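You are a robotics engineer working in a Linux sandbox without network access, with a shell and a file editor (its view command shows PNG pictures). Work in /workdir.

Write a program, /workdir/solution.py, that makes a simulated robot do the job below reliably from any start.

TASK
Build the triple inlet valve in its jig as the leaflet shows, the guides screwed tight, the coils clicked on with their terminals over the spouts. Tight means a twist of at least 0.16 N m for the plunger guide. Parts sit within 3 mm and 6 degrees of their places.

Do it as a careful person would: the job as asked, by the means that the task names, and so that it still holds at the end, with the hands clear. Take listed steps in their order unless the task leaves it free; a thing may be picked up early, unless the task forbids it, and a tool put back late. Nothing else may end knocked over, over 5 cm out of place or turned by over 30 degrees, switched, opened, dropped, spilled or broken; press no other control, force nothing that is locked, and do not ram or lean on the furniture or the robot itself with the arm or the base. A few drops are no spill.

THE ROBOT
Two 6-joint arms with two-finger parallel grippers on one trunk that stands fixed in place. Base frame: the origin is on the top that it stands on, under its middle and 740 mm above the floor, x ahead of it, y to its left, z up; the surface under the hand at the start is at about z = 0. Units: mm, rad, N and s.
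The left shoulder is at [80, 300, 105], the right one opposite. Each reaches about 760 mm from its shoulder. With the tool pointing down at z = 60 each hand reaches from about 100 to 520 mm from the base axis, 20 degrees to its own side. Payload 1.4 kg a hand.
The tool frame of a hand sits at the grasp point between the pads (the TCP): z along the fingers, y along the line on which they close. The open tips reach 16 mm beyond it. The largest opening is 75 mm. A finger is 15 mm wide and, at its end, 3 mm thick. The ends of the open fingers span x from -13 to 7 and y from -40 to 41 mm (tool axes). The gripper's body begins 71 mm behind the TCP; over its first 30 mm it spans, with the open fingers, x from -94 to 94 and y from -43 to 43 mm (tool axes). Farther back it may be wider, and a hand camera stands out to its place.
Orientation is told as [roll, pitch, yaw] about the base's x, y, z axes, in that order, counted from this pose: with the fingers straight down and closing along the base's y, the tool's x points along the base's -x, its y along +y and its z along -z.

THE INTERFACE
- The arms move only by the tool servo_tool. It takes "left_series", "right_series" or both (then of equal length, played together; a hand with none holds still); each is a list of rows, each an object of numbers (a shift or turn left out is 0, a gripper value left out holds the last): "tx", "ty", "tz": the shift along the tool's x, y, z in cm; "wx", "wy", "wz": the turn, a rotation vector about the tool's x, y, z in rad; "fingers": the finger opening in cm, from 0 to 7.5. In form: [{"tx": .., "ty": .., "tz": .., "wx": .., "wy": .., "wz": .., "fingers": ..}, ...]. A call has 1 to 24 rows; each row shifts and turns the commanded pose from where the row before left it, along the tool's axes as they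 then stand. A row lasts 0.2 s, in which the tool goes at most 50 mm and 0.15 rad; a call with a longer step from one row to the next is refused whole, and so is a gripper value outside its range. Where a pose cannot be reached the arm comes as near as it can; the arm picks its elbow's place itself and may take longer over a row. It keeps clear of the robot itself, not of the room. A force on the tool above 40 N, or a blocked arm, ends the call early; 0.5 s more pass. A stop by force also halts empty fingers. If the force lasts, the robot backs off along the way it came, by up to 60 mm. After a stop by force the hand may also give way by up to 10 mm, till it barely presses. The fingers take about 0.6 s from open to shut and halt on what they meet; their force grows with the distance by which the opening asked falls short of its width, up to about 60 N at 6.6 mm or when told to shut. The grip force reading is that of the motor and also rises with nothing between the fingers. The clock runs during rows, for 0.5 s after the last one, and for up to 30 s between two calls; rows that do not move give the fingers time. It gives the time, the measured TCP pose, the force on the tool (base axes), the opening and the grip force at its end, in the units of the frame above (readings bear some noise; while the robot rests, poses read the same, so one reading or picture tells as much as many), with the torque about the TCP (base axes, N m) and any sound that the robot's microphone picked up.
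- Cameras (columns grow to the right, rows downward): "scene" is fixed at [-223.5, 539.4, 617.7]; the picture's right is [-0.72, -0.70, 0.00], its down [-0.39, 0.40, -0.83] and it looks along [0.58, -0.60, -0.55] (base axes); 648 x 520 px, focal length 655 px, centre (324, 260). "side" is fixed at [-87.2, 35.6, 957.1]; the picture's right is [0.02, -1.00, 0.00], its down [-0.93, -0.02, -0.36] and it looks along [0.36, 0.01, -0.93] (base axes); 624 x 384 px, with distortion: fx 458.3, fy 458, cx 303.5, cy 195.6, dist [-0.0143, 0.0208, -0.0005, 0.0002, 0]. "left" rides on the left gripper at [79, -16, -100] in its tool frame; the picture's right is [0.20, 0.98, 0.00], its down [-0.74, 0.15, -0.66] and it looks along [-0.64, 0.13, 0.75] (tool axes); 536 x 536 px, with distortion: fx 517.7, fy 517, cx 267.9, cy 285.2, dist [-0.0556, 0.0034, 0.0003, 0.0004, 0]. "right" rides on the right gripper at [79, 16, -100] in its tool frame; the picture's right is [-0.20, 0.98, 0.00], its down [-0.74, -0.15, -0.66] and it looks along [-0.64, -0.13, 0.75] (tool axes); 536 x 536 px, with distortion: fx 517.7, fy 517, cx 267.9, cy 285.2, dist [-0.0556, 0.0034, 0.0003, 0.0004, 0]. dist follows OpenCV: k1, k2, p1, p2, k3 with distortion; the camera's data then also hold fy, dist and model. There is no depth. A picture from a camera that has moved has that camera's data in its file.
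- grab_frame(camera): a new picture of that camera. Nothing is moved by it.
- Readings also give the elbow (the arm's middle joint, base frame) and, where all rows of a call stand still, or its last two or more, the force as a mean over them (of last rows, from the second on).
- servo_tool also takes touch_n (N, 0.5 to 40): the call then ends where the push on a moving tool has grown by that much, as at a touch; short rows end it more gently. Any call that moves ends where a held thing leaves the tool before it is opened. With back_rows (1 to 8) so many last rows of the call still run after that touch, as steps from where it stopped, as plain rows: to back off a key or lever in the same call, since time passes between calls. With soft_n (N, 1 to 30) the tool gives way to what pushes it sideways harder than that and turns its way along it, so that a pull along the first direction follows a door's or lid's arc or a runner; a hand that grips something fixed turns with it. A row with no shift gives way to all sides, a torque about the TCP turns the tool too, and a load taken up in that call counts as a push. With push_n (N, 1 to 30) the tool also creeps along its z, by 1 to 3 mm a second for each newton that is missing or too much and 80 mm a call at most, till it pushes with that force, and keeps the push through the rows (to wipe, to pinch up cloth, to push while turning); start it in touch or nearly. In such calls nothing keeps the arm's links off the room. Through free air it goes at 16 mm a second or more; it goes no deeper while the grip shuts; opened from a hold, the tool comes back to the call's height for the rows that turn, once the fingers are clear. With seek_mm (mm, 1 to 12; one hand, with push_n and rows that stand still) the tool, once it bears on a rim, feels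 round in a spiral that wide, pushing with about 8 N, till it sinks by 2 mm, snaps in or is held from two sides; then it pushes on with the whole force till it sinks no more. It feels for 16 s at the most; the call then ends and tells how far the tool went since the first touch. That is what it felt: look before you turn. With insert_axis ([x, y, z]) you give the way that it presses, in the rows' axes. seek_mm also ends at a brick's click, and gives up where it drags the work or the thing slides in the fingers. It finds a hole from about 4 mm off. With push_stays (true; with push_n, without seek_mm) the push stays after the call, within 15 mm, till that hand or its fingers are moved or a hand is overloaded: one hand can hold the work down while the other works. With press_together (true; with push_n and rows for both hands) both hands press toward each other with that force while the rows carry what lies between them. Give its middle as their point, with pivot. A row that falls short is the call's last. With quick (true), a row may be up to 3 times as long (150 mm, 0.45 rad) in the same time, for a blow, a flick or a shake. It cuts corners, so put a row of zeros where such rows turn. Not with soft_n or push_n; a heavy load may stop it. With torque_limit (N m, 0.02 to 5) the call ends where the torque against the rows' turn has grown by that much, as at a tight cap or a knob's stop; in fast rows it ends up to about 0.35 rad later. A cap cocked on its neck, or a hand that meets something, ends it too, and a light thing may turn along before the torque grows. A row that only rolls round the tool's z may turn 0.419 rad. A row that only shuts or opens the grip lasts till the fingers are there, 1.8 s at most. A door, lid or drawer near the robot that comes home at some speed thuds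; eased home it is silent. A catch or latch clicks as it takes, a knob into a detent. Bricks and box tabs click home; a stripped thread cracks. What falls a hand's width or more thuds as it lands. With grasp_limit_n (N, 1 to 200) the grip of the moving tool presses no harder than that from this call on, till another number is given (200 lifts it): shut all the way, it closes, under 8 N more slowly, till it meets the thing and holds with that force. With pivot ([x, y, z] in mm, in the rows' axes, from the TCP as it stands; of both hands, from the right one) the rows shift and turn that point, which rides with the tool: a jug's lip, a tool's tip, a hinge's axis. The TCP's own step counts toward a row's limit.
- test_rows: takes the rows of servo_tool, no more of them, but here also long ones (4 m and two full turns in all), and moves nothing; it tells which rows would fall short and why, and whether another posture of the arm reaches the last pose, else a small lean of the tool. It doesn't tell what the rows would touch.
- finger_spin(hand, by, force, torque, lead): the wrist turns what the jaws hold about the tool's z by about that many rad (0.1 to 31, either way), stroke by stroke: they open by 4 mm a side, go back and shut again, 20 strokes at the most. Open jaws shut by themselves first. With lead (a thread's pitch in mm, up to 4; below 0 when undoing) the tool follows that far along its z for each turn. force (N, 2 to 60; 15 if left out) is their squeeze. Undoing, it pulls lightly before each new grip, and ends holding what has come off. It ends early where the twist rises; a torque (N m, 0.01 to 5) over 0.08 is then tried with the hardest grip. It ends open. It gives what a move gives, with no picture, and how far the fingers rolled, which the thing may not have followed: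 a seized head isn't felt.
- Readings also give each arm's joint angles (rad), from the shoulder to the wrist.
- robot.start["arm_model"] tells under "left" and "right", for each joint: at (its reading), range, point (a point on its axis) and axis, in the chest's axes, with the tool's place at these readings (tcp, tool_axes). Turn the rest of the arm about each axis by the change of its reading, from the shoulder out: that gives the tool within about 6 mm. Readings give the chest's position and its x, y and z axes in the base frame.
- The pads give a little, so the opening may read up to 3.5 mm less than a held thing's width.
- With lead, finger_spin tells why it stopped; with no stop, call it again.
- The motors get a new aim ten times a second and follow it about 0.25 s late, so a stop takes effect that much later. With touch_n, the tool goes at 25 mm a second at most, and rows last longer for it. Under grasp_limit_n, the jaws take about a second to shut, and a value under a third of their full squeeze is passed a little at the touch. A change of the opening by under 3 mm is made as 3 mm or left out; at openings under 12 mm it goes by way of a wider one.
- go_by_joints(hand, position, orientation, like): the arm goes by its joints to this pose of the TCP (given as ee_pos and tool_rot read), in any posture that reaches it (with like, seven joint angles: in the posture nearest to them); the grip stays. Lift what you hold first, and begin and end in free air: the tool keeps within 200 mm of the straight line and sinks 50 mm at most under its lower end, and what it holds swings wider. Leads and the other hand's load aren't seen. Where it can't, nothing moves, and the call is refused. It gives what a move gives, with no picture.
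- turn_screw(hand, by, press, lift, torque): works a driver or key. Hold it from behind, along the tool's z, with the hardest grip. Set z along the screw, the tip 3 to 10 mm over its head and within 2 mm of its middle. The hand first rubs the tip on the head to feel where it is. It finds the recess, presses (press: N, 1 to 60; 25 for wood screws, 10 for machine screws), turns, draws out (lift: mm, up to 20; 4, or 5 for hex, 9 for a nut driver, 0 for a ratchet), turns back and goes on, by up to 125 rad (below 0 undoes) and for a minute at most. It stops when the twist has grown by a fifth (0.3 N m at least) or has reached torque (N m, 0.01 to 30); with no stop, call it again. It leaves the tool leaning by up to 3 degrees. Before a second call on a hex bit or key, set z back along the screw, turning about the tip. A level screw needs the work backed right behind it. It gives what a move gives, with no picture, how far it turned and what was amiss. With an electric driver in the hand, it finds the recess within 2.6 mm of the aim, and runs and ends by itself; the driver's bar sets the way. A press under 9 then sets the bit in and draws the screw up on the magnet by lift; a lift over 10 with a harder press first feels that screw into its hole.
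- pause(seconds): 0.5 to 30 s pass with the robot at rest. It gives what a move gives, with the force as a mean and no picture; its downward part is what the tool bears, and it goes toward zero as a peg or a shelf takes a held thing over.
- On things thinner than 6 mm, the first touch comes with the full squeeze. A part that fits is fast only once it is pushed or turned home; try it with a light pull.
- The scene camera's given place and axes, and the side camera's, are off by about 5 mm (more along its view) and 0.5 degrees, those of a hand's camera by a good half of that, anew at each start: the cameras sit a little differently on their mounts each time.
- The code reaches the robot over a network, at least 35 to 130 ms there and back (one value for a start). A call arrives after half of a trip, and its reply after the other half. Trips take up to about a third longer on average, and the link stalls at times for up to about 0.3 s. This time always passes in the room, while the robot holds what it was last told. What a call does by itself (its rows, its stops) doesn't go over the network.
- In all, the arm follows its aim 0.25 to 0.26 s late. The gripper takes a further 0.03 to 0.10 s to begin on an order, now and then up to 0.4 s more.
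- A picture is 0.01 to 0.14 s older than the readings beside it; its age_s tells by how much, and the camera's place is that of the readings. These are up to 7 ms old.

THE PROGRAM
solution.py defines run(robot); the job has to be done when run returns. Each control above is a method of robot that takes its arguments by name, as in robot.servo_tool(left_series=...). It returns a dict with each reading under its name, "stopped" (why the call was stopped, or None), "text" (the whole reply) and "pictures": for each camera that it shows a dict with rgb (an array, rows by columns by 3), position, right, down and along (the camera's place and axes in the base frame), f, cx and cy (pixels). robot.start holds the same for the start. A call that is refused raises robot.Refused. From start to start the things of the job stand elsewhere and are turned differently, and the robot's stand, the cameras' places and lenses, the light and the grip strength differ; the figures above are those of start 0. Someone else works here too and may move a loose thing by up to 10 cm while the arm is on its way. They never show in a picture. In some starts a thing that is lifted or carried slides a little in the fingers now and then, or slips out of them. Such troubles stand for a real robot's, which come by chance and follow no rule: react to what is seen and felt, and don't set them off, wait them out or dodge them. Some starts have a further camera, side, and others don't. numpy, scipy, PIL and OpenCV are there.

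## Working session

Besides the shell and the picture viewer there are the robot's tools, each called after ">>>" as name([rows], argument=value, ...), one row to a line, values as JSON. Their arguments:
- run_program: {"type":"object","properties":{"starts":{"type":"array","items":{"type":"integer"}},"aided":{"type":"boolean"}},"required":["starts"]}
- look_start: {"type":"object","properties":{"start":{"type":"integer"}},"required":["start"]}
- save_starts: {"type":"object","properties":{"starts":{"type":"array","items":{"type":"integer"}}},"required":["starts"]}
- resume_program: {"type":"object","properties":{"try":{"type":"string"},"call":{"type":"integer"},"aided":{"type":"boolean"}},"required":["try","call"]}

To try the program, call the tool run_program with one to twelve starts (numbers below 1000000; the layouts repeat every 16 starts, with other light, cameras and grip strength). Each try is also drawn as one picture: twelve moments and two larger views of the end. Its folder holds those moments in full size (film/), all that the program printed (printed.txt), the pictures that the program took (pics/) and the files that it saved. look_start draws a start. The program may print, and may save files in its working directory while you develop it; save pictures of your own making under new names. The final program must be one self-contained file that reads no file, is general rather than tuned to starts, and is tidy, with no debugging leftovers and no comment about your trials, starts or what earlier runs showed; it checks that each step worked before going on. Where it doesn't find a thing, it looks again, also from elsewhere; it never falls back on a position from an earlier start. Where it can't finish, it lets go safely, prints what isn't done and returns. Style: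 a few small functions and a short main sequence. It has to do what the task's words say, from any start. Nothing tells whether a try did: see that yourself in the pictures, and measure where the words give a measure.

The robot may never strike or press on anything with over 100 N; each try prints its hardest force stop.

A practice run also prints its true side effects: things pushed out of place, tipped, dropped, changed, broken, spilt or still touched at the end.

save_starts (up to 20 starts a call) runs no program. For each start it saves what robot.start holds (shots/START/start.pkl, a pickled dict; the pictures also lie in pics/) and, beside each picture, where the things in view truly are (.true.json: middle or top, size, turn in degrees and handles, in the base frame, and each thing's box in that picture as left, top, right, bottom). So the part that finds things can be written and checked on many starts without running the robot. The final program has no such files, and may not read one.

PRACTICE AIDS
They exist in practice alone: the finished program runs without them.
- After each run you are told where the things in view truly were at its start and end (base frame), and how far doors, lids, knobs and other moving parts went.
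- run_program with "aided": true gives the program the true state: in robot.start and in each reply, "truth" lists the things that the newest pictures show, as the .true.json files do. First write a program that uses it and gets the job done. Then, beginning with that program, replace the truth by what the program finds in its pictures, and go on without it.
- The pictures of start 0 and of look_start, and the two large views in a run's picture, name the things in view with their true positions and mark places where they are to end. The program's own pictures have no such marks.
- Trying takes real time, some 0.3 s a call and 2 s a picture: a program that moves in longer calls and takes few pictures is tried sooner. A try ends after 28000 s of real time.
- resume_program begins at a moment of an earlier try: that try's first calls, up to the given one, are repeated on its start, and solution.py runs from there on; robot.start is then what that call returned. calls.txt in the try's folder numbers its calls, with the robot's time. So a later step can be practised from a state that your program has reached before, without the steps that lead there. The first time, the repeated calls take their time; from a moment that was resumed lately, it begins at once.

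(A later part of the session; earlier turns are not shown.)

```bash
cd /workdir && cat src/d_parts.py src/e_chain.py src/f_arm.py
```

```text
# ---------------------------------------------------------------- the things of the job

PITCH = 55.0
ALONG_X = turn(Y * 90 * DEG)
ALONG_Y = turn(X * -90 * DEG)
LYING = shift(0, 0, 20) @ turn(Y * 109 * DEG) @ shift(0, 0, -7)


def jig_model():
    """The plate with its label, cradles, screws and pin; the spouts are to point along -x."""
    parts = model(box((-49.6, 49.6), (-99.4, 99.4), (0, 8)), box((-48, -36), (-50, 50), (7, 8.05)))
    for s in (1, -1):
        bar = [(75.8, 8), (87.8, 8), (87.8, 20), (78.3, 20), (75.8, 17.4)]
        parts += model(Block([(x, s * y, z) for x in (-28.8, 28.8) for y, z in bar]))
        for t in (1, -1):
            cheek = [(16.8, 8), (28.8, 8), (28.8, 20), (19.3, 20), (16.8, 17.4)]
            parts += model(Block([(t * x, s * y, z) for y in (66.8, 75.8) for x, z in cheek]))
            parts += placed(shift(t * 41, s * 91), model(rod(4.05, 7, 8.2, [2])))
    return parts + placed(shift(-24, -27.5), model(rod(4.95, 8, 19.7)))


def rack_model():
    parts = model(box((-62.4, 62.4), (-17.8, 17.8), (0, 15.8)))
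    return parts + [(rod(4, 15, 15.85, [2]), shift(x)) for x in (-40, 0, 40)]


def body_model():
    cup = model(Lathe([(0, 10.5), (14.9, 10.5), (14.9, 24.8), (14.4, 24.9), (14.4, 32.5), (13.2, 33), (11.86, 33),
                       (11.86, 26), (0, 26)], [2, 6]))
    spout = model(Lathe([(0, 14), (5.35, 14), (5.35, 31.5), (6.2, 31.5), (4.85, 39.1), (0, 39.1)], [3, 4]))
    parts = model(box((-15.8, 15.8), (-75, 75), (0, 10.5)))
    for y in (-PITCH, 0, PITCH):
        parts += placed(shift(0, y), cup) + placed(shift(0, y, 7) @ inv(ALONG_X), spout)
    parts += placed(shift(0, 27.5, 13.3) @ ALONG_X, model(rod(12.5, 9.5, 35.7, [2]), rod(9, 35, 35.8, [2])))
    return parts + placed(shift(0, 0, 13.2) @ ALONG_Y, model(rod(9, -PITCH, PITCH, [])))


def diaphragm_model():
    return model(Lathe([(0, 1.6), (11.1, 1.6), (11.1, 3.3), (9.1, 3.3), (9.1, 4.45), (6, 4.45), (6, 18.8), (4.75, 19.2),
                        (3.4, 18.3), (3.4, 10), (0, 10)], [1, 2, 4, 5, 6, 7]))


def plunger_model():
    return model(Lathe([(0, 0), (2.3, 0), (3.15, 0.9), (3.15, 29.1), (2.3, 30.1), (0, 30.1)], [2, 3, 4]))


def guide_model():
    return model(Lathe([(0, 25), (7.5, 25), (7.5, 9.1), (16, 9.1), (16, 0), (17.9, 0), (18.5, 13.7), (10.25, 13.7),
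                        (10.25, 24.1), (6, 24.1), (6, 49.4), (4.4, 51.1), (0, 51.1)], [2, 4, 5, 6, 7, 8, 10, 11]))


def coil_model():
    """The terminals point along -x."""
    parts = model(*(box((-12.4, 12.4), (-14.4, 14.4), zs) for zs in ((0, 0.6), (23.1, 23.6))),
                  rod(6.4, 23, 23.65, [2]), rod(13.1, 0.6, 23.1, [1]), box((-18.9, -10), (-7.8, 7.8), (9.3, 20.4)))
    for s in (1, -1):
        parts += model(box((-8.45, 8.45), (s * 13.4, s * 14.4), (0.6, 23.1)),
                       box((-27.1, -18.9), (s * 3.6, s * 4.4), (11.8, 17.5)))
    return parts


def leaflet_model():
    return model(Block([(x, y, z) for y in (-210, 210) for x, z in ((-96, 0), (96, 0), (0, 265))]))


FINGER = [(7.3, 0, 16), (7.3, 2.85, 16), (-4.65, 0, 16), (-4.65, 2.85, 16),
          (7.55, 0.8, -10.9), (7.55, 7.4, -10.9), (-28.3, 0.8, -10.9), (-28.3, 3, -10.9),
          (8, 3, -48), (7.9, 22.4, -48), (-58.8, 2.85, -48), (-58.8, 10, -48),
          (8, 3, -68), (8, 30, -68), (-94, 3, -68), (-94, 12, -68)]
FINGERS = {side: model(*(Block(np.array(FINGER[i:i + 8]) * (1, side, 1), lines) for i, lines in
                         ((0, [(0, 1), (0, 2), (1, 5), (2, 6)]), (4, [(1, 5), (2, 6)]), (8, [])))) for side in (1, -1)}


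def fingers_model(opening):
    return [part for side in (1, -1) for part in placed(shift(0, side * opening / 2), FINGERS[side])]


def grips(tips, middle, yaws, leans):
    """Tool poses that hold a part's upright axis at the height `middle`, the lowest fingertip at `tips`."""
    found = []
    for yaw, lean in itertools.product(np.radians(yaws), np.radians(leans)):
        beyond = (middle - tips - 6 * abs(np.sin(lean))) / np.cos(lean)
        found.append(shift(0, 0, middle) @ turn(Z * yaw) @ DOWN @ turn(Y * lean) @ shift(-0.5, 0, beyond - 16))
    return np.array(found)


class Kind:
    """What is known of a sort of thing: its shape, and where and how hard it is gripped."""

    def __init__(self, name, parts, width=0.0, squeeze=0.0, holds=(), is_round=False):
        self.name, self.parts, self.width, self.squeeze = name, parts, width, squeeze
        self.holds, self.is_round, self.upright, self.rests = holds, is_round, self, [self]
        self.spins = turns(Z, np.radians(np.arange(0, 360, 15 if is_round else 360)))
        corners = np.vstack([apply(at, solid.corners) for solid, at in parts])
        hull = ConvexHull(corners)
        self.corners, self.planes = corners[hull.vertices], np.unique(hull.equations.round(3), axis=0)
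        self.middle = (corners.min(0) + corners.max(0)) / 2
        self.size, self.height = norm(corners - self.middle).max(), corners[:, 2].max()

    def lying(self, lie, width, squeeze, holds):
        """Adds a way in which the thing may lie on the table."""
        kind = Kind(self.name, placed(lie, self.parts), width, squeeze, holds)
        kind.upright, kind.lie = self, lie
        self.rests.append(kind)
        return kind


LEANS = (0, 10, -10, 20, -20, 30, -30, 40, -40)
JIG = Kind("jig", jig_model())
RACK = Kind("rack", rack_model())
LEAFLET = Kind("leaflet", leaflet_model())
BODY = Kind("valve body", body_model(), 29, 35, grips(24.5, 30, range(0, 360, 30), LEANS))
DIAPHRAGM = Kind("diaphragm", diaphragm_model(), 12, 3, grips(10.5, 15.5, [0], LEANS), True)
PLUNGER = Kind("plunger", plunger_model(), 6, 20, grips(17, 24, [0], LEANS), True)
GUIDE = Kind("plunger guide", guide_model(), 20.5, 35, grips(16.5, 21.5, [0], LEANS), True)
LYING_GUIDE = GUIDE.lying(LYING, 37, 25, grips(12, 20, (0, 180), (*LEANS, 35, -35, 44, -44)))
LYING_PLUNGER = PLUNGER.lying(shift(-15, 0, 3.15) @ ALONG_X, 6, 20, grips(1.5, 3.15, (0, 180), (*LEANS, 45, -45)))
PLUNGER.rests.remove(PLUNGER)
COIL = Kind("coil", coil_model(), 28.8, 55, grips(8, 16, (0, 180), LEANS))


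# ---------------------------------------------------------------- arm geometry

class Chain:
    """An arm's links. Angles: swing, shoulder, elbow and wrist pitch (downward), wrist tilt, roll."""
    AXES = np.array([Z, Y, Y, Y, Z, X])

    def __init__(self, start, hand):
        told, used = start["arm_model"][hand], [0, 1, 3, 4, 5, 6]
        chest = pose(np.transpose(start["chest axes"]), start["chest position"])
        points, axes = apply(chest, told["point"])[used], np.array(told["axis"])[used] @ chest[:3, :3].T
        tool = chest @ pose(Rotation.from_matrix(np.transpose(told["tool_axes"])).as_matrix(), told["tcp"])
        wrist = points[5] + axes[5] * (axes[5] @ (points[4] - points[5]))
        self.base = np.r_[points[0, :2], points[1, 2]]
        self.lengths = np.r_[0, norm(np.diff([self.base, *points[1:4], wrist], axis=0)), 0]
        self.tool = pose(np.c_[-Z, Y, X]) @ shift(*-apply(inv(tool), wrist))
        q = self.solve(tool)
        senses = np.sign(np.sum(self.joints(q)[1] * axes, 1))[:, None]
        self.low, self.high = np.sort(q[:, None] + senses * (told["range"] - np.c_[told["at"]])[used]).T

    def frames(self, q):
        """The frames of the six links and of the tool, for an array of postures."""
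        found = [shift(*self.base)]
        for length, axis, angles in zip(self.lengths, self.AXES, np.moveaxis(q, -1, 0)):
            found.append(found[-1] @ shift(length) @ turns(axis, angles))
        return found[1:] + [found[-1] @ self.tool]

    def joints(self, q):
        """A point on each joint's axis, and its direction."""
        links = np.array(self.frames(q)[:6])
        return links[:, :3, 3], np.einsum("jab,jb->ja", links[:, :3, :3], self.AXES)

    def jacobian(self, q):
        """The tool's step, in its own frame, for a turn of each joint."""
        tool, (points, axes) = self.frames(q)[-1], self.joints(q)
        return np.c_[np.cross(axes, tool[:3, 3] - points) @ tool[:3, :3], axes @ tool[:3, :3]].T

    def solve(self, tools):
        """The postures that give these tool poses; an elbow angle of 0 means out of reach."""
        flange = tools @ inv(self.tool)
        x, y, z = np.moveaxis(flange[..., :3, 3] - self.base, -1, 0)
        _, offset, upper, fore, hand, _ = self.lengths
        swing = np.arctan2(y, x)
        R = turns(Z, -swing) @ flange
        pitch = np.arctan2(-R[..., 2, 0], R[..., 0, 0])
        out, down = np.hypot(x, y) - offset - hand * np.cos(pitch), -z - hand * np.sin(pitch)
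        elbow = np.arccos(np.clip((out ** 2 + down ** 2 - upper ** 2 - fore ** 2) / (2 * upper * fore), -1, 1))
        shoulder = np.arctan2(down, out) - np.arctan2(fore * np.sin(elbow), upper + fore * np.cos(elbow))
        return np.stack([swing, shoulder, elbow, pitch - shoulder - elbow, np.arcsin(R[..., 1, 0].clip(-1, 1)),
                         np.arctan2(-R[..., 1, 2], R[..., 1, 1])], -1)

    def leeway(self, q):
        """How far the postures are from the joints' limits, a straight elbow and a wrist over the base."""
        _, offset, upper, fore, hand, _ = self.lengths
        out = offset + np.cos(np.cumsum(q[..., 1:4], -1)) @ (upper, fore, hand)
        return np.min([(q - self.low).min(-1), (self.high - q).min(-1), q[..., 2] / 2 - 0.15, out / 300 - 0.25], 0)


# ---------------------------------------------------------------- what is known, and how well

class Belief:
    """One Kalman filter over the errors of the arms' models and of the things' poses."""

    def __init__(self):
        self.cov, self.owners = np.zeros((0, 0)), []

    def add(self, owner, cov):
        owner.slot = np.arange(len(cov)) + len(self.cov)
        self.cov = block_diag(self.cov, cov)
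        self.owners.append(owner)

    def fade(self, slot, kept, cov):
        """Keeps only a share of what was learnt of some errors; they tend to the covariance `cov`."""
        kept = np.broadcast_to(kept, len(slot))
        self.cov[slot] *= kept[:, None]
        self.cov[:, slot] *= kept
        self.cov[np.ix_(slot, slot)] += cov * (1 - np.outer(kept, kept))

    def learn(self, H, before, after, change):
        """A pose that depends on the errors by H, of covariance `before`, was measured."""
        gain = self.cov @ H.T @ np.linalg.inv(before)
        self.cov -= gain @ (before - after) @ gain.T
        self.cov = (self.cov + self.cov.T) / 2
        for owner in self.owners:
            owner.correct(gain[owner.slot] @ change)

    def pin(self, owner):
        """Takes a pose as exact from now on, so that all else is known relative to it."""
        H = np.eye(len(self.cov))[owner.slot]
        self.learn(H, H @ self.cov @ H.T, 1e-10 * np.eye(6), np.zeros(6))


# ---------------------------------------------------------------- the arms

BAND = np.array([4.5, 14, 13, 8, 8, 8]) / 1000
PLAY = np.radians([0.15, 0, 0, 0, 0.12, 0.08])
SCATTER = np.array([1.8, 2.6, 2.6, 2.0, 2.0, 2.2]) / 1000
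SUBSETS = np.array(list(itertools.product((0, 1), repeat=6))[1:])
DRIFT = np.diag(np.radians([0.1, 0.07, 0.07, 0.12, 0.12, 0.15]) ** 2)


def rows_between(a, b):
    move = as_step(inv(a) @ b)
    n = int(max(norm(move[:3]) / 48, norm(move[3:]) / 0.145)) + 1
    shifts = [turn(-move[3:] * i / n)[:3, :3] @ move[:3] / (10 * n) for i in range(n)]
    return [dict(zip(("tx", "ty", "tz", "wx", "wy", "wz"), np.r_[s, move[3:] / n].tolist())) for s in shifts]


class Arm:
    """An arm, with a model of how its true pose differs from its readings."""

    def __init__(self, robot, hand, belief):
        self.robot, self.hand, self.belief, self.chain = robot, hand, belief, Chain(robot.start, hand)
        self.errors = np.zeros((5, 6))
        self.offset, self.sag, self.drift, self.stand, self.flange = self.errors
        self.sag[3:5] = 0.42 * DEG
        belief.add(self, block_diag(np.eye(6) * (2.2 * DEG) ** 2, np.eye(6) * (0.2 * DEG) ** 2, DRIFT,
                                    spread(5, 5, 5, 1.5, 1.5, 1.5), spread(1.5, 1.5, 1.5, 0.6, 0.6, 0.6)))
        self.play, self.lead, self.q, self.load = np.zeros(6), np.outer((-0.8, 0.8), BAND), None, None
        self.read(robot.start)
        self.command, self.snapped = self.told, False
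        self.mount = inv(self.told) @ View(robot.start["pictures"][hand]).pose

    def correct(self, change):
        self.errors += change.reshape(5, 6)

    def read(self, reply):
        axes = Rotation.from_euler("xyz", reply[self.hand + "_tool_rot"]).as_matrix()
        self.told = pose(axes, reply[self.hand + "_ee_pos"]) @ DOWN
        self.opening, self.reply = reply[self.hand + "_width"], reply
        self.pass_through(self.chain.solve(self.told))

    def pass_through(self, q):
        moved, self.q = (0 * q if self.q is None else q - self.q), q
        self.play = np.clip(self.play - moved, -PLAY, PLAY)
        kept = np.exp(-abs(moved) / 0.08 - norm(moved) / 0.5)
        self.drift *= kept
        self.belief.fade(self.slot[12:18], kept, DRIFT)

    def torques(self, q):
        """What the hand's weight puts on the joints (N m)."""
        points, axes = self.chain.joints(q)
        return -0.011 * np.cross(axes, apply(self.chain.frames(q)[-1], (-44, 0, -105)) - points)[:, 2]

    def slack(self, q):
        """True angles less read ones."""
        return self.offset + self.sag * self.torques(q) + self.drift + self.play

    def frames(self, q):
        """The true frames of links and tool at the readings q."""
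        found = [step(self.stand) @ T for T in self.chain.frames(q + self.slack(self.q))]
        return found[:-1] + [found[-1] @ step(self.flange)]

    @property
    def tool(self):
        return self.frames(self.q)[-1]

    def solve(self, tools):
        """The readings at which the tool truly has these poses."""
        return self.chain.solve(inv(step(self.stand)) @ tools @ inv(step(self.flange))) - self.slack(self.q)

    def sensitivity(self):
        """The tool's step for a change of each of the errors."""
        J = self.chain.jacobian(self.q + self.slack(self.q))
        return np.c_[J, J * self.torques(self.q), J, adjoint(inv(self.tool)), np.eye(6)]

    def call(self, control, **arguments):
        """Runs a control; tells whether it ran to its end."""
        self.read(getattr(self.robot, control)(**arguments))
        self.snapped |= "snap" in self.reply["text"]
        whole = not self.reply["stopped"] and "out of reach" not in self.reply["text"]
        if not whole:
            self.command = self.told
        return whole

    def send(self, postures, then=(), **options):
        """Commands the postures one after the other, and then some plain rows."""
        poses = [self.command, *self.chain.frames(np.array(postures))[-1]]
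        rows, self.command = [row for a, b in zip(poses, poses[1:]) for row in rows_between(a, b)] + [*then], poses[-1]
        return all(self.call("servo_tool", **{self.hand + "_series": rows[i:i + 24]}, **options)
                   for i in range(0, len(rows), 24))

    def led(self, ways):
        """What a command has to run ahead of joints that move these ways, for their friction."""
        return np.where(ways > 0, self.lead[1], np.where(ways < 0, self.lead[0], self.lead.mean(0)))

    def learn_lead(self, ways):
        lag = (self.chain.solve(self.command) - self.q).clip(-2.5 * BAND, 2.5 * BAND)
        self.lead += 0.3 * (lag - self.lead) * [ways < 0, ways > 0]

    def follow(self, path, pace=32.0, free=True, **options):
        """Goes through the postures, by at most `pace` mm a row, easing in and out."""
        corners = np.array([self.q, *path])
        fine = np.vstack([np.linspace(a, b, 20, endpoint=False) for a, b in zip(corners, corners[1:])] + [path[-1]])
        places = self.chain.frames(fine)[-1][:, :3, 3]
        way = np.r_[0, np.cumsum(np.maximum(norm(np.diff(places, axis=0)), 290 * norm(np.diff(fine, axis=0))) + 1e-9)]
        n = int(way[-1] / pace) + 3
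        marks = np.cumsum(np.minimum(np.arange(1, n + 1), np.arange(n, 0, -1)).clip(max=3))
        postures = np.transpose([np.interp(marks / marks[-1] * way[-1], way, angles) for angles in fine.T])
        moves = np.diff([self.q, *postures], axis=0)
        ways = moves * (abs(moves).sum(0) > 0.003)
        for q in postures[:-1] if free else ():
            self.pass_through(q)
        commands = postures + self.led(ways)
        whole = self.send([*commands, commands[-1]], **options)
        if whole and free:
            self.learn_lead(ways[-1])
        return whole

    def glide(self, goal, pace=12.0, free=True):
        """Moves the tool straight to a pose."""
        start, move = self.tool, as_step(inv(self.tool) @ goal)
        path = self.solve(np.array([start @ step(move * share) for share in np.linspace(0.25, 1, 4)]))
        if self.chain.leeway(path).min() < -0.025 or not self.follow(path, pace, free):
            raise Trouble("the hand could not go where it should")

    def settle(self, goal, across=0.5, along=1.0, point=(0, 0, 16), tries=8):
        """Nudges the fewest joints till a point of the tool is within these distances of its goal."""
        scale = np.array([across, across, along, 1.0 * DEG, 1.0 * DEG, 1.2 * DEG])
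        kick = np.full(6, 0.4)
        for _ in range(tries):
            weigh = adjoint(shift(*-apply(self.tool, point)) @ self.tool) / scale[:, None]
            error, J = weigh @ as_step(inv(self.tool) @ goal), weigh @ self.chain.jacobian(self.q)
            if max(norm(error[:2]), *abs(error[2:])) < 1:
                break
            moves = np.linalg.pinv(J * SUBSETS[:, None]) @ error * SUBSETS
            move = moves[np.argmin(norm(moves @ J.T - error) ** 2 + SUBSETS @ (norm(J.T) * SCATTER) ** 2)]
            ways, before = np.sign(move), self.q
            aim = before + move + ways * (PLAY + ways * self.play) + self.led(ways)
            if not self.send([aim + ways * kick * BAND, aim, aim]):
                break
            self.learn_lead(ways)
            stuck = (self.q - before) * ways < np.minimum(abs(move) / 2, 0.002)
            kick = np.where(stuck, kick + 0.5, 0.4)

    def set_fingers(self, opening, squeeze=None):
        """Opens or shuts the fingers, with the joints unloaded so that they do not creep meanwhile."""
        self.send([self.q + self.led(0)] * 2, [{"fingers": opening / 10}, {"tx": 0.0}],
                  **({"grasp_limit_n": squeeze} if squeeze else {}))
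```

```bash
cd /workdir && cat src/g_room.py src/h_measure.py
```

```text
# ---------------------------------------------------------------- the work cell and the room in it

def beads(a, b, radius, gap=None):
    """Spheres (x, y, z, radius) along a line."""
    centres = np.linspace(a, b, int(np.ceil(norm(np.subtract(a, b)) / (gap or radius))) + 1)
    return np.c_[centres, np.full(len(centres), radius)]


def moved(T, spheres):
    centres = apply(T, spheres[:, :3])
    return np.concatenate([centres, np.broadcast_to(spheres[:, 3:], centres.shape[:-1] + (1,))], -1)


def gaps_between(spheres, others):
    """For each row of `spheres` its least distance from `others` (one set, or one for each row)."""
    a, b = spheres[..., :3], others[..., :3]
    squares = (a ** 2).sum(-1)[..., None] + (b ** 2).sum(-1)[..., None, :] - 2 * a @ np.swapaxes(b, -1, -2)
    return (np.sqrt(squares.clip(0)) - spheres[..., 3:] - others[..., None, :, 3]).min((-1, -2))


def hand_spheres(arm, opening):
    camera = arm.mount[:3, 3] + (2, 0, -3)
    found = [beads((-44, 0, -112), (-44, 0, -130), 31), beads((-15, 0, -115), camera, 13), beads(camera, camera, 17)]
    found += [beads((x, -30, -84), (x, 30, -84), 14, 25) for x in (-80, -56, -32, -8)]
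    for z, back, radius in ((14.3, -6, 1.7), (8, -11.5, 2.2), (0, -18.5, 3), (-11, -28, 4), (-24, -39, 6.5),
                            (-42, -54, 10), (-66, -94, 10)):
        for y in (radius + opening / 2, -radius - opening / 2):
            found.append(beads((back + radius, y, z), (8 - radius, y, z), radius, 2.4 * radius + 2))
    return np.vstack(found)


LINKS = (beads((0, 0, -70), (15, 0, 0), 43), beads((45, 0, 0), (264, 0, 0), 40),
         np.vstack([beads((0, 0, 0), (55, 0, 50), 52), beads((100, 0, 45), (252, 0, 0), 38)]),
         beads((10, 0, 30), (74, 0, 42), 38), beads((0, 0, 0), (20, 0, 0), 33))
POLE = np.vstack([beads((0, 0, 15), (0, 0, 40), 62), beads((0, 0, 75), (0, 0, 75), 48),
                  beads((-12, 0, 120), (-190, 0, 560), 30)])


def link_spheres(frames):
    return [moved(T, spheres) for T, spheres in zip(frames, LINKS)]


def parked(arm, swing=50 * DEG):
    """A folded posture, swung outward, with the hand above everything on the table."""
    return np.array([swing * np.sign(arm.chain.base[1]), -2.05, 2.0, 1.35, 0, 0])


class Thing:
    """A thing and its pose: in the room, or in the tool's frame while an arm holds it."""

    def __init__(self, kind, at, cov, belief):
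        self.kind, self.pose, self.belief, self.holder, self.done = kind, at, belief, None, False
        belief.add(self, cov)

    def correct(self, change):
        self.pose = self.pose @ step(change)

    def put(self, at, cov):
        self.pose = at
        self.belief.fade(self.slot, 0.0, cov)

    @property
    def world(self):
        return self.holder.tool @ self.pose if self.holder else self.pose

    @property
    def parts(self):
        """The thing's model; rubber is squashed between the fingers."""
        if self.kind is not DIAPHRAGM or not self.holder:
            return self.kind.parts
        squash, across = np.eye(4), self.pose[1, :3]
        squash[:3, :3] -= np.outer(across, across) * np.clip(1 - (self.holder.opening + 0.4) / self.kind.width, 0, 0.6)
        return placed(squash, self.kind.parts)

    @property
    def slack(self):
        """How far the thing is apt to stir between two pictures."""
        if self.holder:
            to_thing = adjoint(inv(self.pose) @ shift(z=10))
            return to_thing @ spread(0.15, 0.08, 0.25, 0.15, 0.5, 0.3) @ to_thing.T
        return spread(0.4, 0.4, 0.03, 0.05, 0.05, 0.3) * bool(self.kind.squeeze)

    @property
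    def middle(self):
        return apply(self.world, self.kind.middle)


UNKNOWN_HEIGHT = 35.0


class Cell:
    """The robot and everything that is known around it."""

    def __init__(self, robot):
        self.robot, self.belief, self.things = robot, Belief(), []
        self.arms = [Arm(robot, hand, self.belief) for hand in ("left", "right")]
        self.lost, self.hints, self.floor, self.dice = [], [], UNKNOWN_HEIGHT, np.random.default_rng(0)

    def add(self, kind, at, cov):
        self.things.append(Thing(kind, at, cov, self.belief))
        return self.things[-1]

    def all(self, *kinds):
        return [thing for thing in self.things if thing.kind in kinds]

    def lose(self, thing):
        """Notes that a thing has to be looked for, near where it was last."""
        self.things.remove(thing)
        self.lost.append((thing.kind.upright, thing.middle * (1, 1, 0)))

    def other(self, arm):
        return self.arms[arm is self.arms[0]]

    def bounds(self):
        """The corners of the space that is taken to be free of walls."""
        places = np.array([(0, -430, 0), (570, 430, 0)] + [t.middle for t in self.things if t.kind.squeeze])
        return np.r_[places.min(0)[:2] - (400, 135), self.floor], places.max(0) + (120, 135, 1000)


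def clearance(cell, arm, q, opening, without=()):
    """The least distance of the arm and its load from all else, for an array of postures."""
    frames, other = arm.frames(q), cell.other(arm)
    hand = hand_spheres(arm, opening)
    if arm.load and arm.load not in without:
        hand = np.vstack([hand, np.pad(apply(arm.load.pose, arm.load.kind.corners), ((0, 0), (0, 1)))])
    hand, links = moved(frames[-1], hand), link_spheres(frames)
    spheres = np.concatenate([hand, *links[1:]], 1)
    resting = other.frames(parked(other))
    fixed = np.vstack([POLE, *link_spheres(resting), moved(resting[-1], hand_spheres(other, 75)[::3] + (0, 0, 0, 10))])
    low, high = cell.bounds()
    least = np.min([gaps_between(spheres, fixed), gaps_between(hand, np.concatenate(links[:2], 1)),
                    (np.minimum(spheres[..., :3] - low, high - spheres[..., :3]) - spheres[..., 3:]).min((1, 2))], 0)
    owner, spheres = np.repeat(np.arange(len(q)), spheres.shape[1]), spheres.reshape(-1, 4)
    for thing in cell.things:
        if not thing.holder and thing not in without:
            near = np.flatnonzero(spheres[:, 2] - spheres[:, 3] < thing.middle[2] + thing.kind.size + 30)
            near = near[norm(spheres[near, :3] - thing.middle) - spheres[near, 3] < thing.kind.size + 30]
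            depth = apply(inv(thing.pose), spheres[near, :3]) @ thing.kind.planes[:, :3].T + thing.kind.planes[:, 3]
            np.minimum.at(least, owner[near], depth.max(1) - spheres[near, 3] - 8 * (thing.kind is LEAFLET))
    return least


def pose_costs(cell, arm, tools, opening, rise=0.0, without=(), margin=2.5):
    """How awkward each tool pose is, with the way up from it; infinite where it cannot be taken."""
    flat = tools.reshape(-1, 4, 4)
    q = np.array([arm.solve(shift(z=z) @ flat) for z in ((0, rise / 2, rise) if rise else (0,))])
    leeway, room = arm.chain.leeway(q).min(0), np.zeros(len(flat))
    able = np.flatnonzero(leeway > 0.03)
    for some in np.array_split(able, len(able) // 300 + 1) if len(able) else ():
        room[some] = np.min([clearance(cell, arm, level[some], opening, without) for level in q], 0)
    costs = (((0.22 - leeway).clip(0) / 0.1) ** 2 + ((margin + 9 - room).clip(0) / 3) ** 2
             + 12 * (1 + flat[:, 2, 2]) + 0.15 * q[0, :, 5] ** 2)
    return np.where(room > margin, costs, np.inf).reshape(tools.shape[:-2])


def find_path(cell, arm, goal):
    """Postures that lead to the goal well clear of everything, from a lazily checked road map."""
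    if arm.chain.leeway(goal) < -0.02:
        raise Unreachable("a place is out of the arm's reach")
    ends = np.array([arm.q, goal])
    cramped = clearance(cell, arm, ends, arm.opening) - 3

    def roomy(q):
        wanted = np.min(cramped + 55 * norm(q[:, None, :5] - ends[:, :5]), 1).clip(max=24)
        leeway = min(arm.chain.leeway(ends).min() - 0.01, 0.02)
        return (clearance(cell, arm, q, arm.opening) > wanted) & (arm.chain.leeway(q) > leeway)

    for count, scatter in ((0, 0), (60, 0.15), (150, 0.35), (250, 0.7)):
        nodes = arm.q + cell.dice.uniform(-0.4, 1.4, (count, 1)).clip(0, 1) * (goal - arm.q)
        nodes += scatter * (cell.dice.normal(size=(count, 6)) - (0, 0.6, 0.3, 0, 0, 0))
        nodes = np.vstack([ends, nodes[roomy(nodes)] if count else nodes])
        lengths, checked = norm(nodes[:, None] - nodes) + 0.3, set()
        for _ in range(250):
            before = dijkstra(lengths, indices=1, return_predecessors=True)[1]
            if before[0] < 0:
                break
            route = [0]
            while route[-1] != 1:
                route.append(before[route[-1]])
            for a, b in zip(route, route[1:]):
                if (a, b) not in checked and not roomy(np.linspace(*nodes[[a, b]], int(lengths[a, b] / 0.04))).all():
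                    lengths[a, b] = lengths[b, a] = 0
                    break
                checked.add((a, b))
            else:
                return nodes[route[1:]]
    raise Unreachable("no free way for the arm")


def travel(cell, arm, goal):
    """Takes an arm to a posture, with the other one parked."""
    other = cell.other(arm)
    for mover, posture in ((other, parked(other)), (arm, goal)):
        if norm(mover.q - posture) > (0.15 if mover is other else 0.01):
            for q in find_path(cell, mover, posture):
                if not mover.follow([q]):
                    raise Trouble("the arm was stopped on its way")


# ---------------------------------------------------------------- measuring with a hand's camera

FIT_NOISE = spread(0.1, 0.1, 0.1, 0.1, 0.1, 0.1)
ON_TABLE = spread(8, 8, 0.2, 0.2, 0.2, 10)
LEAST_SCORE = {JIG: 0.6, RACK: 0.55, LEAFLET: 0.6, BODY: 0.28, PLUNGER: 0.3}


def hand_view(arm):
    view = View(arm.robot.grab_frame(camera=arm.hand)["pictures"][arm.hand])
    view.screened[int(view.project(apply(inv(arm.mount), (8, 0, -58)))[1]):] = 1
    view.pose = arm.tool @ arm.mount
    return view


def set_mount(cell, arm):
    """Finds where the camera truly sits, from the open fingers in its picture."""
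    arm.set_fingers(75)
    view, parts, guess = hand_view(arm), fingers_model(arm.opening), inv(arm.mount)
    fit, _, score = refine(view, parts, slide(view, parts, guess, 30)[1], guess,
                           adjoint(arm.mount) @ spread(2.5, 2.5, 2.5, 0.4, 0.4, 0.4) @ adjoint(arm.mount).T,
                           widths=(5, 4, 3, 2, 1, 1))
    if score > 0.35:
        arm.mount = inv(fit)
    return score > 0.35


def screens_for(cell, arm, thing, camera):
    """The solids that may hide a thing, in the camera's frame."""
    found = placed(inv(arm.mount), fingers_model(arm.opening - 1) + fingers_model(arm.opening + 3))
    ray = thing.middle - camera[:3, 3]
    for other in cell.things:
        to = other.middle - camera[:3, 3]
        apart = np.arccos(np.clip(unit(ray) @ unit(to), -1, 1))
        if other is not thing and apart < thing.kind.size / norm(ray) + other.kind.size / norm(to):
            if norm(to) - other.kind.size < norm(ray) + thing.kind.size:
                found += placed(inv(camera) @ other.world, other.parts)
    return found


def fit_model(view, thing, guess, cov, screens):
    """The best fit near a guess: score, change of pose and its covariance. None if the thing is out of view."""
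    J = view.outline(thing.parts, guess, screens, gap=10.0)[3]
    if len(J) < 8:
        return None
    doubt = np.sqrt(np.percentile(np.sum(J @ cov * J, 1), 80))
    starts, widths = [guess], (2.5, 1.5, 1, 1)
    if doubt > 3:
        draws = np.random.default_rng(0).multivariate_normal(np.zeros(6), cov, 10 * (doubt > 8), check_valid="ignore")
        slid = [slide(view, thing.parts, guess @ step(draw), 3 * doubt + 4, screens) for draw in (np.zeros(6), *draws, *-draws)]
        starts = [start for _, start in sorted(slid, key=lambda found: -found[0])[:3]]
        widths = (5, 4, 3, 2, 1.5, 1, 1) if doubt > 12 else (3, 2, 1.5, 1, 1)
    fits = []
    for start in starts:
        fit, after, score = refine(view, thing.parts, start, guess, cov, screens, widths)
        change = as_step(inv(guess) @ fit)
        fits.append((score * (change @ np.linalg.solve(cov, change) < 30), change, after))
    return max(fits, key=lambda found: found[0])


def measure(cell, arm, view, thing, least=0.0):
    """Fits a thing where it is expected in the picture, and learns from it.

    Tells whether it is there, or None if the picture cannot tell."""
    camera, belief = arm.tool @ arm.mount, cell.belief
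    guess, screens = inv(camera) @ thing.world, screens_for(cell, arm, thing, camera)
    H = np.zeros((6, len(belief.cov)))
    H[:, thing.slot] = np.eye(6)
    if not thing.holder:
        H[:, arm.slot] = -adjoint(inv(thing.pose) @ arm.tool) @ arm.sensitivity()
    score = 0.0
    for stir, size_error in ((1, 0.3), (8, 0.12))[:1 + thing.slack.any()]:
        depth = np.r_[inv(guess)[:3, 3] * size_error / thing.kind.size, 0, 0, 0]
        cov = H @ belief.cov @ H.T + thing.slack * stir ** 2 + FIT_NOISE + np.outer(depth, depth)
        found = fit_model(view, thing, guess, cov, screens)
        if found is None:
            return None
        if found[0] >= 1.15 * score:
            (score, change, after), before, slack = found, cov, thing.slack * stir ** 2
        if score > 0.62:
            break
    thing.fit = guess @ step(change), score, change, slack.max() > 2 * thing.slack.max(), 0, screens
    if score < max(least, LEAST_SCORE.get(thing.kind, 0.4)):
        return False
    belief.cov[np.ix_(thing.slot, thing.slot)] += slack
    blur = np.linalg.inv(np.linalg.inv(after) - np.linalg.inv(before) + 1e-6 * np.eye(6)) + np.diag((0.04 * change) ** 2)
    belief.learn(H, before, np.linalg.inv(np.linalg.inv(blur) + np.linalg.inv(before)), change)
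    return True


def look(cell, arm, *things):
    """Takes a picture and measures the things in it; tells for each whether it was seen."""
    view = hand_view(arm)
    return [measure(cell, arm, view, thing) for thing in things]


def viewpoints(cell, arm, point, ranges):
    """Tool poses that have a point in the free part of the picture, and their costs."""
    sights = arm.mount[:3, 3] + np.outer(ranges, arm.mount[:3, :3] @ unit(np.array([0, -0.2, 1])))
    leans = (turns(Y, np.radians([-30, -15, 0, 15, 30, 45]))[:, None] @ turns(X, np.radians([-25, 0, 25]))).reshape(-1, 4, 4)
    axes = (turns(Z, np.radians(np.arange(0, 360, 24)))[:, None] @ DOWN @ leans).reshape(-1, 4, 4)
    tools = np.concatenate([shift(*point) @ axes @ shift(*-sight) for sight in sights])
    steep = -(tools @ arm.mount)[:, 2, 2]
    return tools, np.where(steep > 0.5, pose_costs(cell, arm, tools, arm.opening, margin=28) + 4 * (1 - steep), np.inf)


def go_and_see(cell, point, ranges=(215, 270)):
    """Brings either hand's camera to bear on a point, each time a little otherwise; returns the arm."""
    tools, costs = zip(*(viewpoints(cell, arm, point, ranges) for arm in cell.arms))
    costs = [cost + 0.5 * norm(arm.solve(some) - arm.q) + 3 * (norm(arm.solve(some) - arm.q) < 0.5)
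             + cell.dice.uniform(0, 2, len(cost)) for arm, some, cost in zip(cell.arms, tools, costs)]
    if np.isinf(np.min(costs)):
        raise Unreachable("a place on the table cannot be seen")
    side, which = best(np.array(costs))
    travel(cell, cell.arms[side], cell.arms[side].solve(tools[side][which]))
    return cell.arms[side]


def calibrate(cell, arm, jig):
    """Learns the arm's errors by looking at the jig from postures as unlike as may be."""
    tools, costs = viewpoints(cell, arm, jig.middle, (190, 240))
    postures, seen = arm.solve(tools), 0
    novelty = np.full(len(tools), 3.0)
    for _ in range(10):
        best = np.argmin(0.15 * costs - novelty)
        travel(cell, arm, postures[best])
        seen += look(cell, arm, jig, *cell.all(RACK))[0]
        novelty = np.minimum(novelty, norm((postures - postures[best]) * (1.5, 1.5, 1.5, 1, 1.3, 0.6)) * 2)
        if seen == 5:
            return
    raise Trouble("the jig is not seen by the " + arm.hand + " hand")
```

```bash
cd /workdir && cat src/i_survey.py src/j_search.py
```

```text
# ---------------------------------------------------------------- finding things by colour

TABLE = np.stack(np.meshgrid(np.arange(-75, 690, 3.0), np.arange(-690, 690, 3.0), [12.0], indexing="ij"), -1)[:, :, 0]
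RIM = turns(Z, np.arange(8) * np.pi / 4)[:, :3, 0]
BLOBS = {BODY: ("pale", 22, 0.33), DIAPHRAGM: ("blue", 6, 0.2), COIL: ("red", 9, 0.08), GUIDE: ("dark", 10, 0.38),
         PLUNGER: ("other", 5, 0.3)}


def colours(view):
    """Masks of a picture by colour, judged against the green of the table."""
    logs = np.log(cv2.GaussianBlur(view.rgb, (0, 0), 0.8) + 8)
    tint = logs[..., 1:2] - logs[..., ::2]
    greenish = (tint > (0.15, 0.03)).all(-1)
    tint -= np.median(tint[greenish], 0) if greenish.mean() > 0.02 else (0.28, 0.15)
    table = norm(tint) < 0.14
    light = logs.mean(-1) - np.median(logs[table] if table.any() else logs)
    red, blue = -tint[..., 0], -tint[..., 1]
    plain = ~table & (red < 0.55) & (abs(blue) < 0.35)
    return dict(table=table, other=~table, pale=plain & (light > -0.05), dark=plain & (light < -0.3),
                blue=(blue > 0.35) & (red < 0.1), red=(red > 0.7) & (blue > -0.5), yellow=(blue < -0.5) & (red < 0.7))


def covered(view, groups):
    """The mask of what lies behind the convex hulls of these groups of spheres."""
    mask = np.zeros_like(view.screened)
    for spheres in groups:
        spheres = moved(inv(view.pose), spheres)
        ahead, behind = spheres[spheres[:, 2] > 20], spheres[spheres[:, 2] <= 20, None]
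        cuts = ahead + (behind - ahead) * (ahead[:, 2:3] - 20) / (ahead - behind)[..., 2:3]
        spheres = np.vstack([ahead, cuts.reshape(-1, 4)])[:, None]
        if len(spheres):
            pixels = view.project((spheres[..., :3] + spheres[..., 3:] * RIM).reshape(-1, 3))
            cv2.fillConvexPoly(mask, cv2.convexHull(np.int32(pixels)), 1)
    return mask


def hull(T, corners, pad):
    return np.c_[apply(T, corners), np.full(len(corners), pad)]


def robot_hulls(cell, viewer=None):
    """Groups of spheres that take in the robot; of the viewing arm's hand only the fingers."""
    groups, fingers = [POLE[:3], POLE[3:]], []
    for arm in cell.arms:
        foot = hull(shift(*arm.chain.base[:2]), list(itertools.product((-36, 36), (-100, 100), (0,))), 0)
        groups += [foot, *link_spheres(arm.frames(arm.q))[:2 if arm is viewer else 5]]
        if arm is viewer:
            fingers = [hull(arm.tool @ at, solid.corners, 1.5) for solid, at in fingers_model(arm.opening)]
        else:
            groups.append(moved(arm.tool, hand_spheres(arm, arm.opening)))
    return [spheres + (0, 0, 0, 14) for spheres in groups] + fingers


def fixed_views(cell):
    """New pictures from the fixed cameras, with the robot screened off."""
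    views = [View(cell.robot.grab_frame(camera=name)["pictures"][name])
             for name in ("scene", "side") if name in cell.robot.start["pictures"]]
    for view in views:
        view.screened = covered(view, robot_hulls(cell))
    return views


def sample(view, mask, points):
    """A mask's values where these points of the room lie in the picture."""
    pixels = view.project(apply(inv(view.pose), points.reshape(-1, points.shape[-2], 3)))
    return cv2.remap(np.float32(mask), np.float32(pixels), None, cv2.INTER_LINEAR).reshape(points.shape[:-1])


def locate(views, marks, xs, ys):
    """The pose on the table at which marks (colour, weight, points) suit the pictures best, and how well."""
    places = np.array([shift(x, y) for x in np.arange(*xs, 8) for y in np.arange(*ys, 8)])
    places = places[:, None] @ turns(Z, np.radians(np.arange(-18, 19, 3)))
    score = np.zeros(places.shape[:2])
    for camera in zip(*views):
        masks = [{name: mask & (view.screened == 0) for name, mask in colours(view).items()} for view in camera]
        for colour, weight, points in marks:
            mask = np.any([found[colour] for found in masks], 0)
            score += weight / len(views[0]) * np.array([
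                sample(camera[0], mask, apply(some, points)).mean(-1) for some in places.swapaxes(0, 1)]).T
    near = places[score > score.max() - 0.03].mean(0)
    return shift(*near[:2, 3]) @ turn(Z * yaw_of(near)), score.max()


def edge_marks(kind, margin):
    """Marks just inside the edges of a thing's first block, and just outside, where the table shows."""
    corners = kind.parts[0][0].corners
    points = np.vstack([edge[0] for edge in kind.parts[0][0].edges(None, kind.size / 4)])
    away = margin * (points - corners.mean(0)) / np.ptp(corners, axis=0) * (2, 2, 0)
    return [("table", -2, points - away), ("table", 1, points + away)]


def blobs(cell, view, kinds, pad):
    """Kinds and places of the colour blobs that stand on the table and are none of the known things."""
    free = (view.screened | covered(view, [hull(t.world, t.kind.corners, pad * (1 + (t.kind is LEAFLET)))
                                           for t in cell.things])) == 0
    masks, found = colours(view), []

    def share(mask, sigma):
        return cv2.GaussianBlur(sample(view, mask & free, TABLE), (0, 0), sigma / 3)

    on_table = share(masks["table"], 45) > 0.5 * share(free, 45)
    on_table[[0, -1]] = False
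    for kind in kinds:
        colour, sigma, least = BLOBS[kind]
        mass = share(masks[colour], sigma)
        peaks = (mass == cv2.dilate(mass, np.ones((sigma + 7,) * 2))) & (mass > least) & on_table
        found += [(kind, place * (1, 1, 0)) for place in TABLE[peaks]]
    return found
# ---------------------------------------------------------------- taking stock

ROUGHLY = spread(12, 12, 0.2, 0.1, 0.1, 2.5)
FIXTURES = ((JIG, edge_marks(JIG, 8) + [("yellow", 0.3, beads((-42, -40, 8), (-42, 40, 8), 20)[:, :3])], (120, 420), 0.4),
            (RACK, edge_marks(RACK, 8) + [("dark", 0.5, beads((-50, 0, 8), (50, 0, 8), 20)[:, :3])], (120, 420), 0.4),
            (LEAFLET, edge_marks(LEAFLET, 8), (400, 730), 0.1))


def survey(cell):
    """Finds the jig, the rack and the leaflet, and sets both arms against the jig."""
    views, mounted = [fixed_views(cell)], [set_mount(cell, arm) for arm in cell.arms]
    for swing in (0, 105, 50, -25, 80, 25):
        for side, arm in enumerate(cell.arms):
            if not arm.follow([parked(arm, swing * DEG)], 42):
                raise Trouble("the arm was stopped on its way")
            mounted[side] = mounted[side] or set_mount(cell, arm)
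        views.append(fixed_views(cell))
        found = [locate(views, marks, xs, (-420, 420)) for _, marks, xs, _ in FIXTURES] if len(views) > 3 else []
        if found and all(score > least for (_, score), (*_, least) in zip(found, FIXTURES)):
            break
    else:
        raise Trouble("the jig, the rack or the leaflet is not in sight")
    jig, rack, _ = (cell.add(kind, at, ROUGHLY) for (kind, *_), (at, _) in zip(FIXTURES, found))
    for arm in cell.arms:
        calibrate(cell, arm, jig)
    cell.belief.pin(jig)
    cell.lost = [(kind, jig.middle * (1, 1, 0)) for kind in (BODY, *3 * (DIAPHRAGM, PLUNGER, GUIDE, COIL))]
    cell.hints = [blob for some in views for view in some for blob in blobs(cell, view, (BODY, DIAPHRAGM, GUIDE, COIL), 14)]


def identify(cell, arm, view, kind, place):
    """Tries the ways in which a part may lie near a place, and keeps the best if it fits the picture."""
    thing, camera = cell.add(kind, shift(*place), ON_TABLE), arm.tool @ arm.mount
    screens = screens_for(cell, arm, thing, camera)
    reach = (12 + kind.size / 4) * view.K[0, 0] / norm(place - camera[:3, 3])

    def tried(rest, at):
        guess = inv(camera) @ at
        fit, _, score = refine(view, rest.parts, slide(view, rest.parts, guess, reach, screens)[1], guess,
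                               spread(15, 15, 1.5, 0.7, 0.7, 10), screens, (4, 3, 2, 1, 1))
        return score, rest, shift(*(camera @ fit)[:2, 3]) @ turn(Z * yaw_of(camera @ fit))

    tries = [(rest, shift(*place) @ turn(Z * yaw) @ shift(*-rest.middle[:2]))
             for rest in kind.rests for yaw in np.arange(0, 360, 360 if rest.is_round else 7.5) * DEG]
    tries.sort(key=lambda one: -slide(view, one[0].parts, inv(camera) @ one[1], reach, screens)[0])
    fits = [tried(*one) for one in tries[:6]]
    _, rest, at = max(fits, key=lambda found: found[0])
    fits += [] if rest.is_round else [tried(rest, at @ turn(Z * np.pi))]
    score, thing.kind, at = max(fits, key=lambda found: found[0])
    rivals = [other for other, rest, there in fits if rest is not thing.kind
              or not rest.is_round and abs(yaw_of(inv(at) @ there)) > 0.5]
    thing.fits = fits
    thing.put(at, spread(4, 4, 0.2, 0.2, 0.2, 3))
    return keep_if_seen(cell, arm, view, thing, max(rivals, default=0) + 0.05)


def keep_if_seen(cell, arm, view, thing, least=0.0):
    """Strikes a newly added part off the list of lost ones if the picture bears it out."""
    if measure(cell, arm, view, thing, max(least, 0.5 if thing.kind.upright is PLUNGER else 0.42)):
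        del cell.lost[[kind for kind, _ in cell.lost].index(thing.kind.upright)]
        return True
    cell.things.remove(thing)
    return False


def is_wanted(cell, kind, place):
    """Whether a part of this kind is lost, and the place not that of a known one."""
    return kind in dict(cell.lost) and not any(norm((t.middle - place)[:2]) < t.kind.size + 8
                                               for t in cell.things if t.kind.upright in (kind, BODY))


def rack_holes(cell):
    return [rack.pose @ shift(x, 0, 5) for rack in cell.all(RACK) for x in (-40, 0, 40)]


def search_at(cell, point):
    """Looks at a point and takes stock of the lost parts round it; returns a test for what was well in sight."""
    arm = go_and_see(cell, point + 12 * Z)
    view = hand_view(arm)
    view.screened |= covered(view, robot_hulls(cell, arm))
    for thing in cell.all(JIG, RACK, LEAFLET):
        measure(cell, arm, view, thing)
    view.pose = arm.tool @ arm.mount

    def in_sight(place, size=25):
        rim = apply(inv(view.pose), place + 12 * Z + 0.8 * size * RIM)
        return norm(place - point) < 30 or (view.shows(view.project(rim)).all() and norm(rim).max() < 370)

    for hole in rack_holes(cell):
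        if is_wanted(cell, PLUNGER, hole[:3, 3]) and in_sight(hole[:3, 3], PLUNGER.size):
            keep_if_seen(cell, arm, view, cell.add(PLUNGER, hole, spread(1, 1, 0.2, 1.5, 1.5, 1)))
    cell.hints = [(kind, place) for kind, place in cell.hints if not in_sight(place, kind.size)]
    for kind in BLOBS:
        sought = kind in dict(cell.lost) and (kind is not PLUNGER or len(dict(cell.lost)) == 1)
        for _, place in blobs(cell, view, [kind], 4) if sought else ():
            if is_wanted(cell, kind, place) and sum(norm(place - failed) < 25 for failed in cell.failures) < 3:
                if in_sight(place, kind.size) and not identify(cell, arm, view, kind, place):
                    cell.failures.append(place)
                cell.hints.append((kind, place))
    return in_sight


def find_parts(cell):
    """Looks for the lost parts: where colour blobs hint at them, and then all over the table."""
    unseen = [place * (1, 1, 0) for place in TABLE[25::22, 10::22].reshape(-1, 3)]
    cell.hints += 9 * [(PLUNGER, hole[:3, 3]) for hole in rack_holes(cell) if not cell.all(PLUNGER)]
    cell.failures = []
    while cell.lost and unseen:
        cell.floor = UNKNOWN_HEIGHT
        hints = [place for kind, place in cell.hints if is_wanted(cell, kind, place)]
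        if hints:
            point = max(hints, key=lambda place: np.sum(norm(hints - place) < 30))
        else:
            point = min(unseen, key=lambda place: norm(place - cell.lost[0][1]))
        try:
            in_sight = search_at(cell, point)
        except Unreachable:
            cell.hints = [hint for hint in cell.hints if norm(hint[1] - point) > 30]
            unseen = [place for place in unseen if norm(place - point) > 30]
        else:
            unseen = [place for place in unseen if not in_sight(place)]
    if cell.lost:
        raise Trouble("a " + cell.lost[0][0].name + " is nowhere to be seen")
    cell.floor, cell.hints = 0.0, []
```

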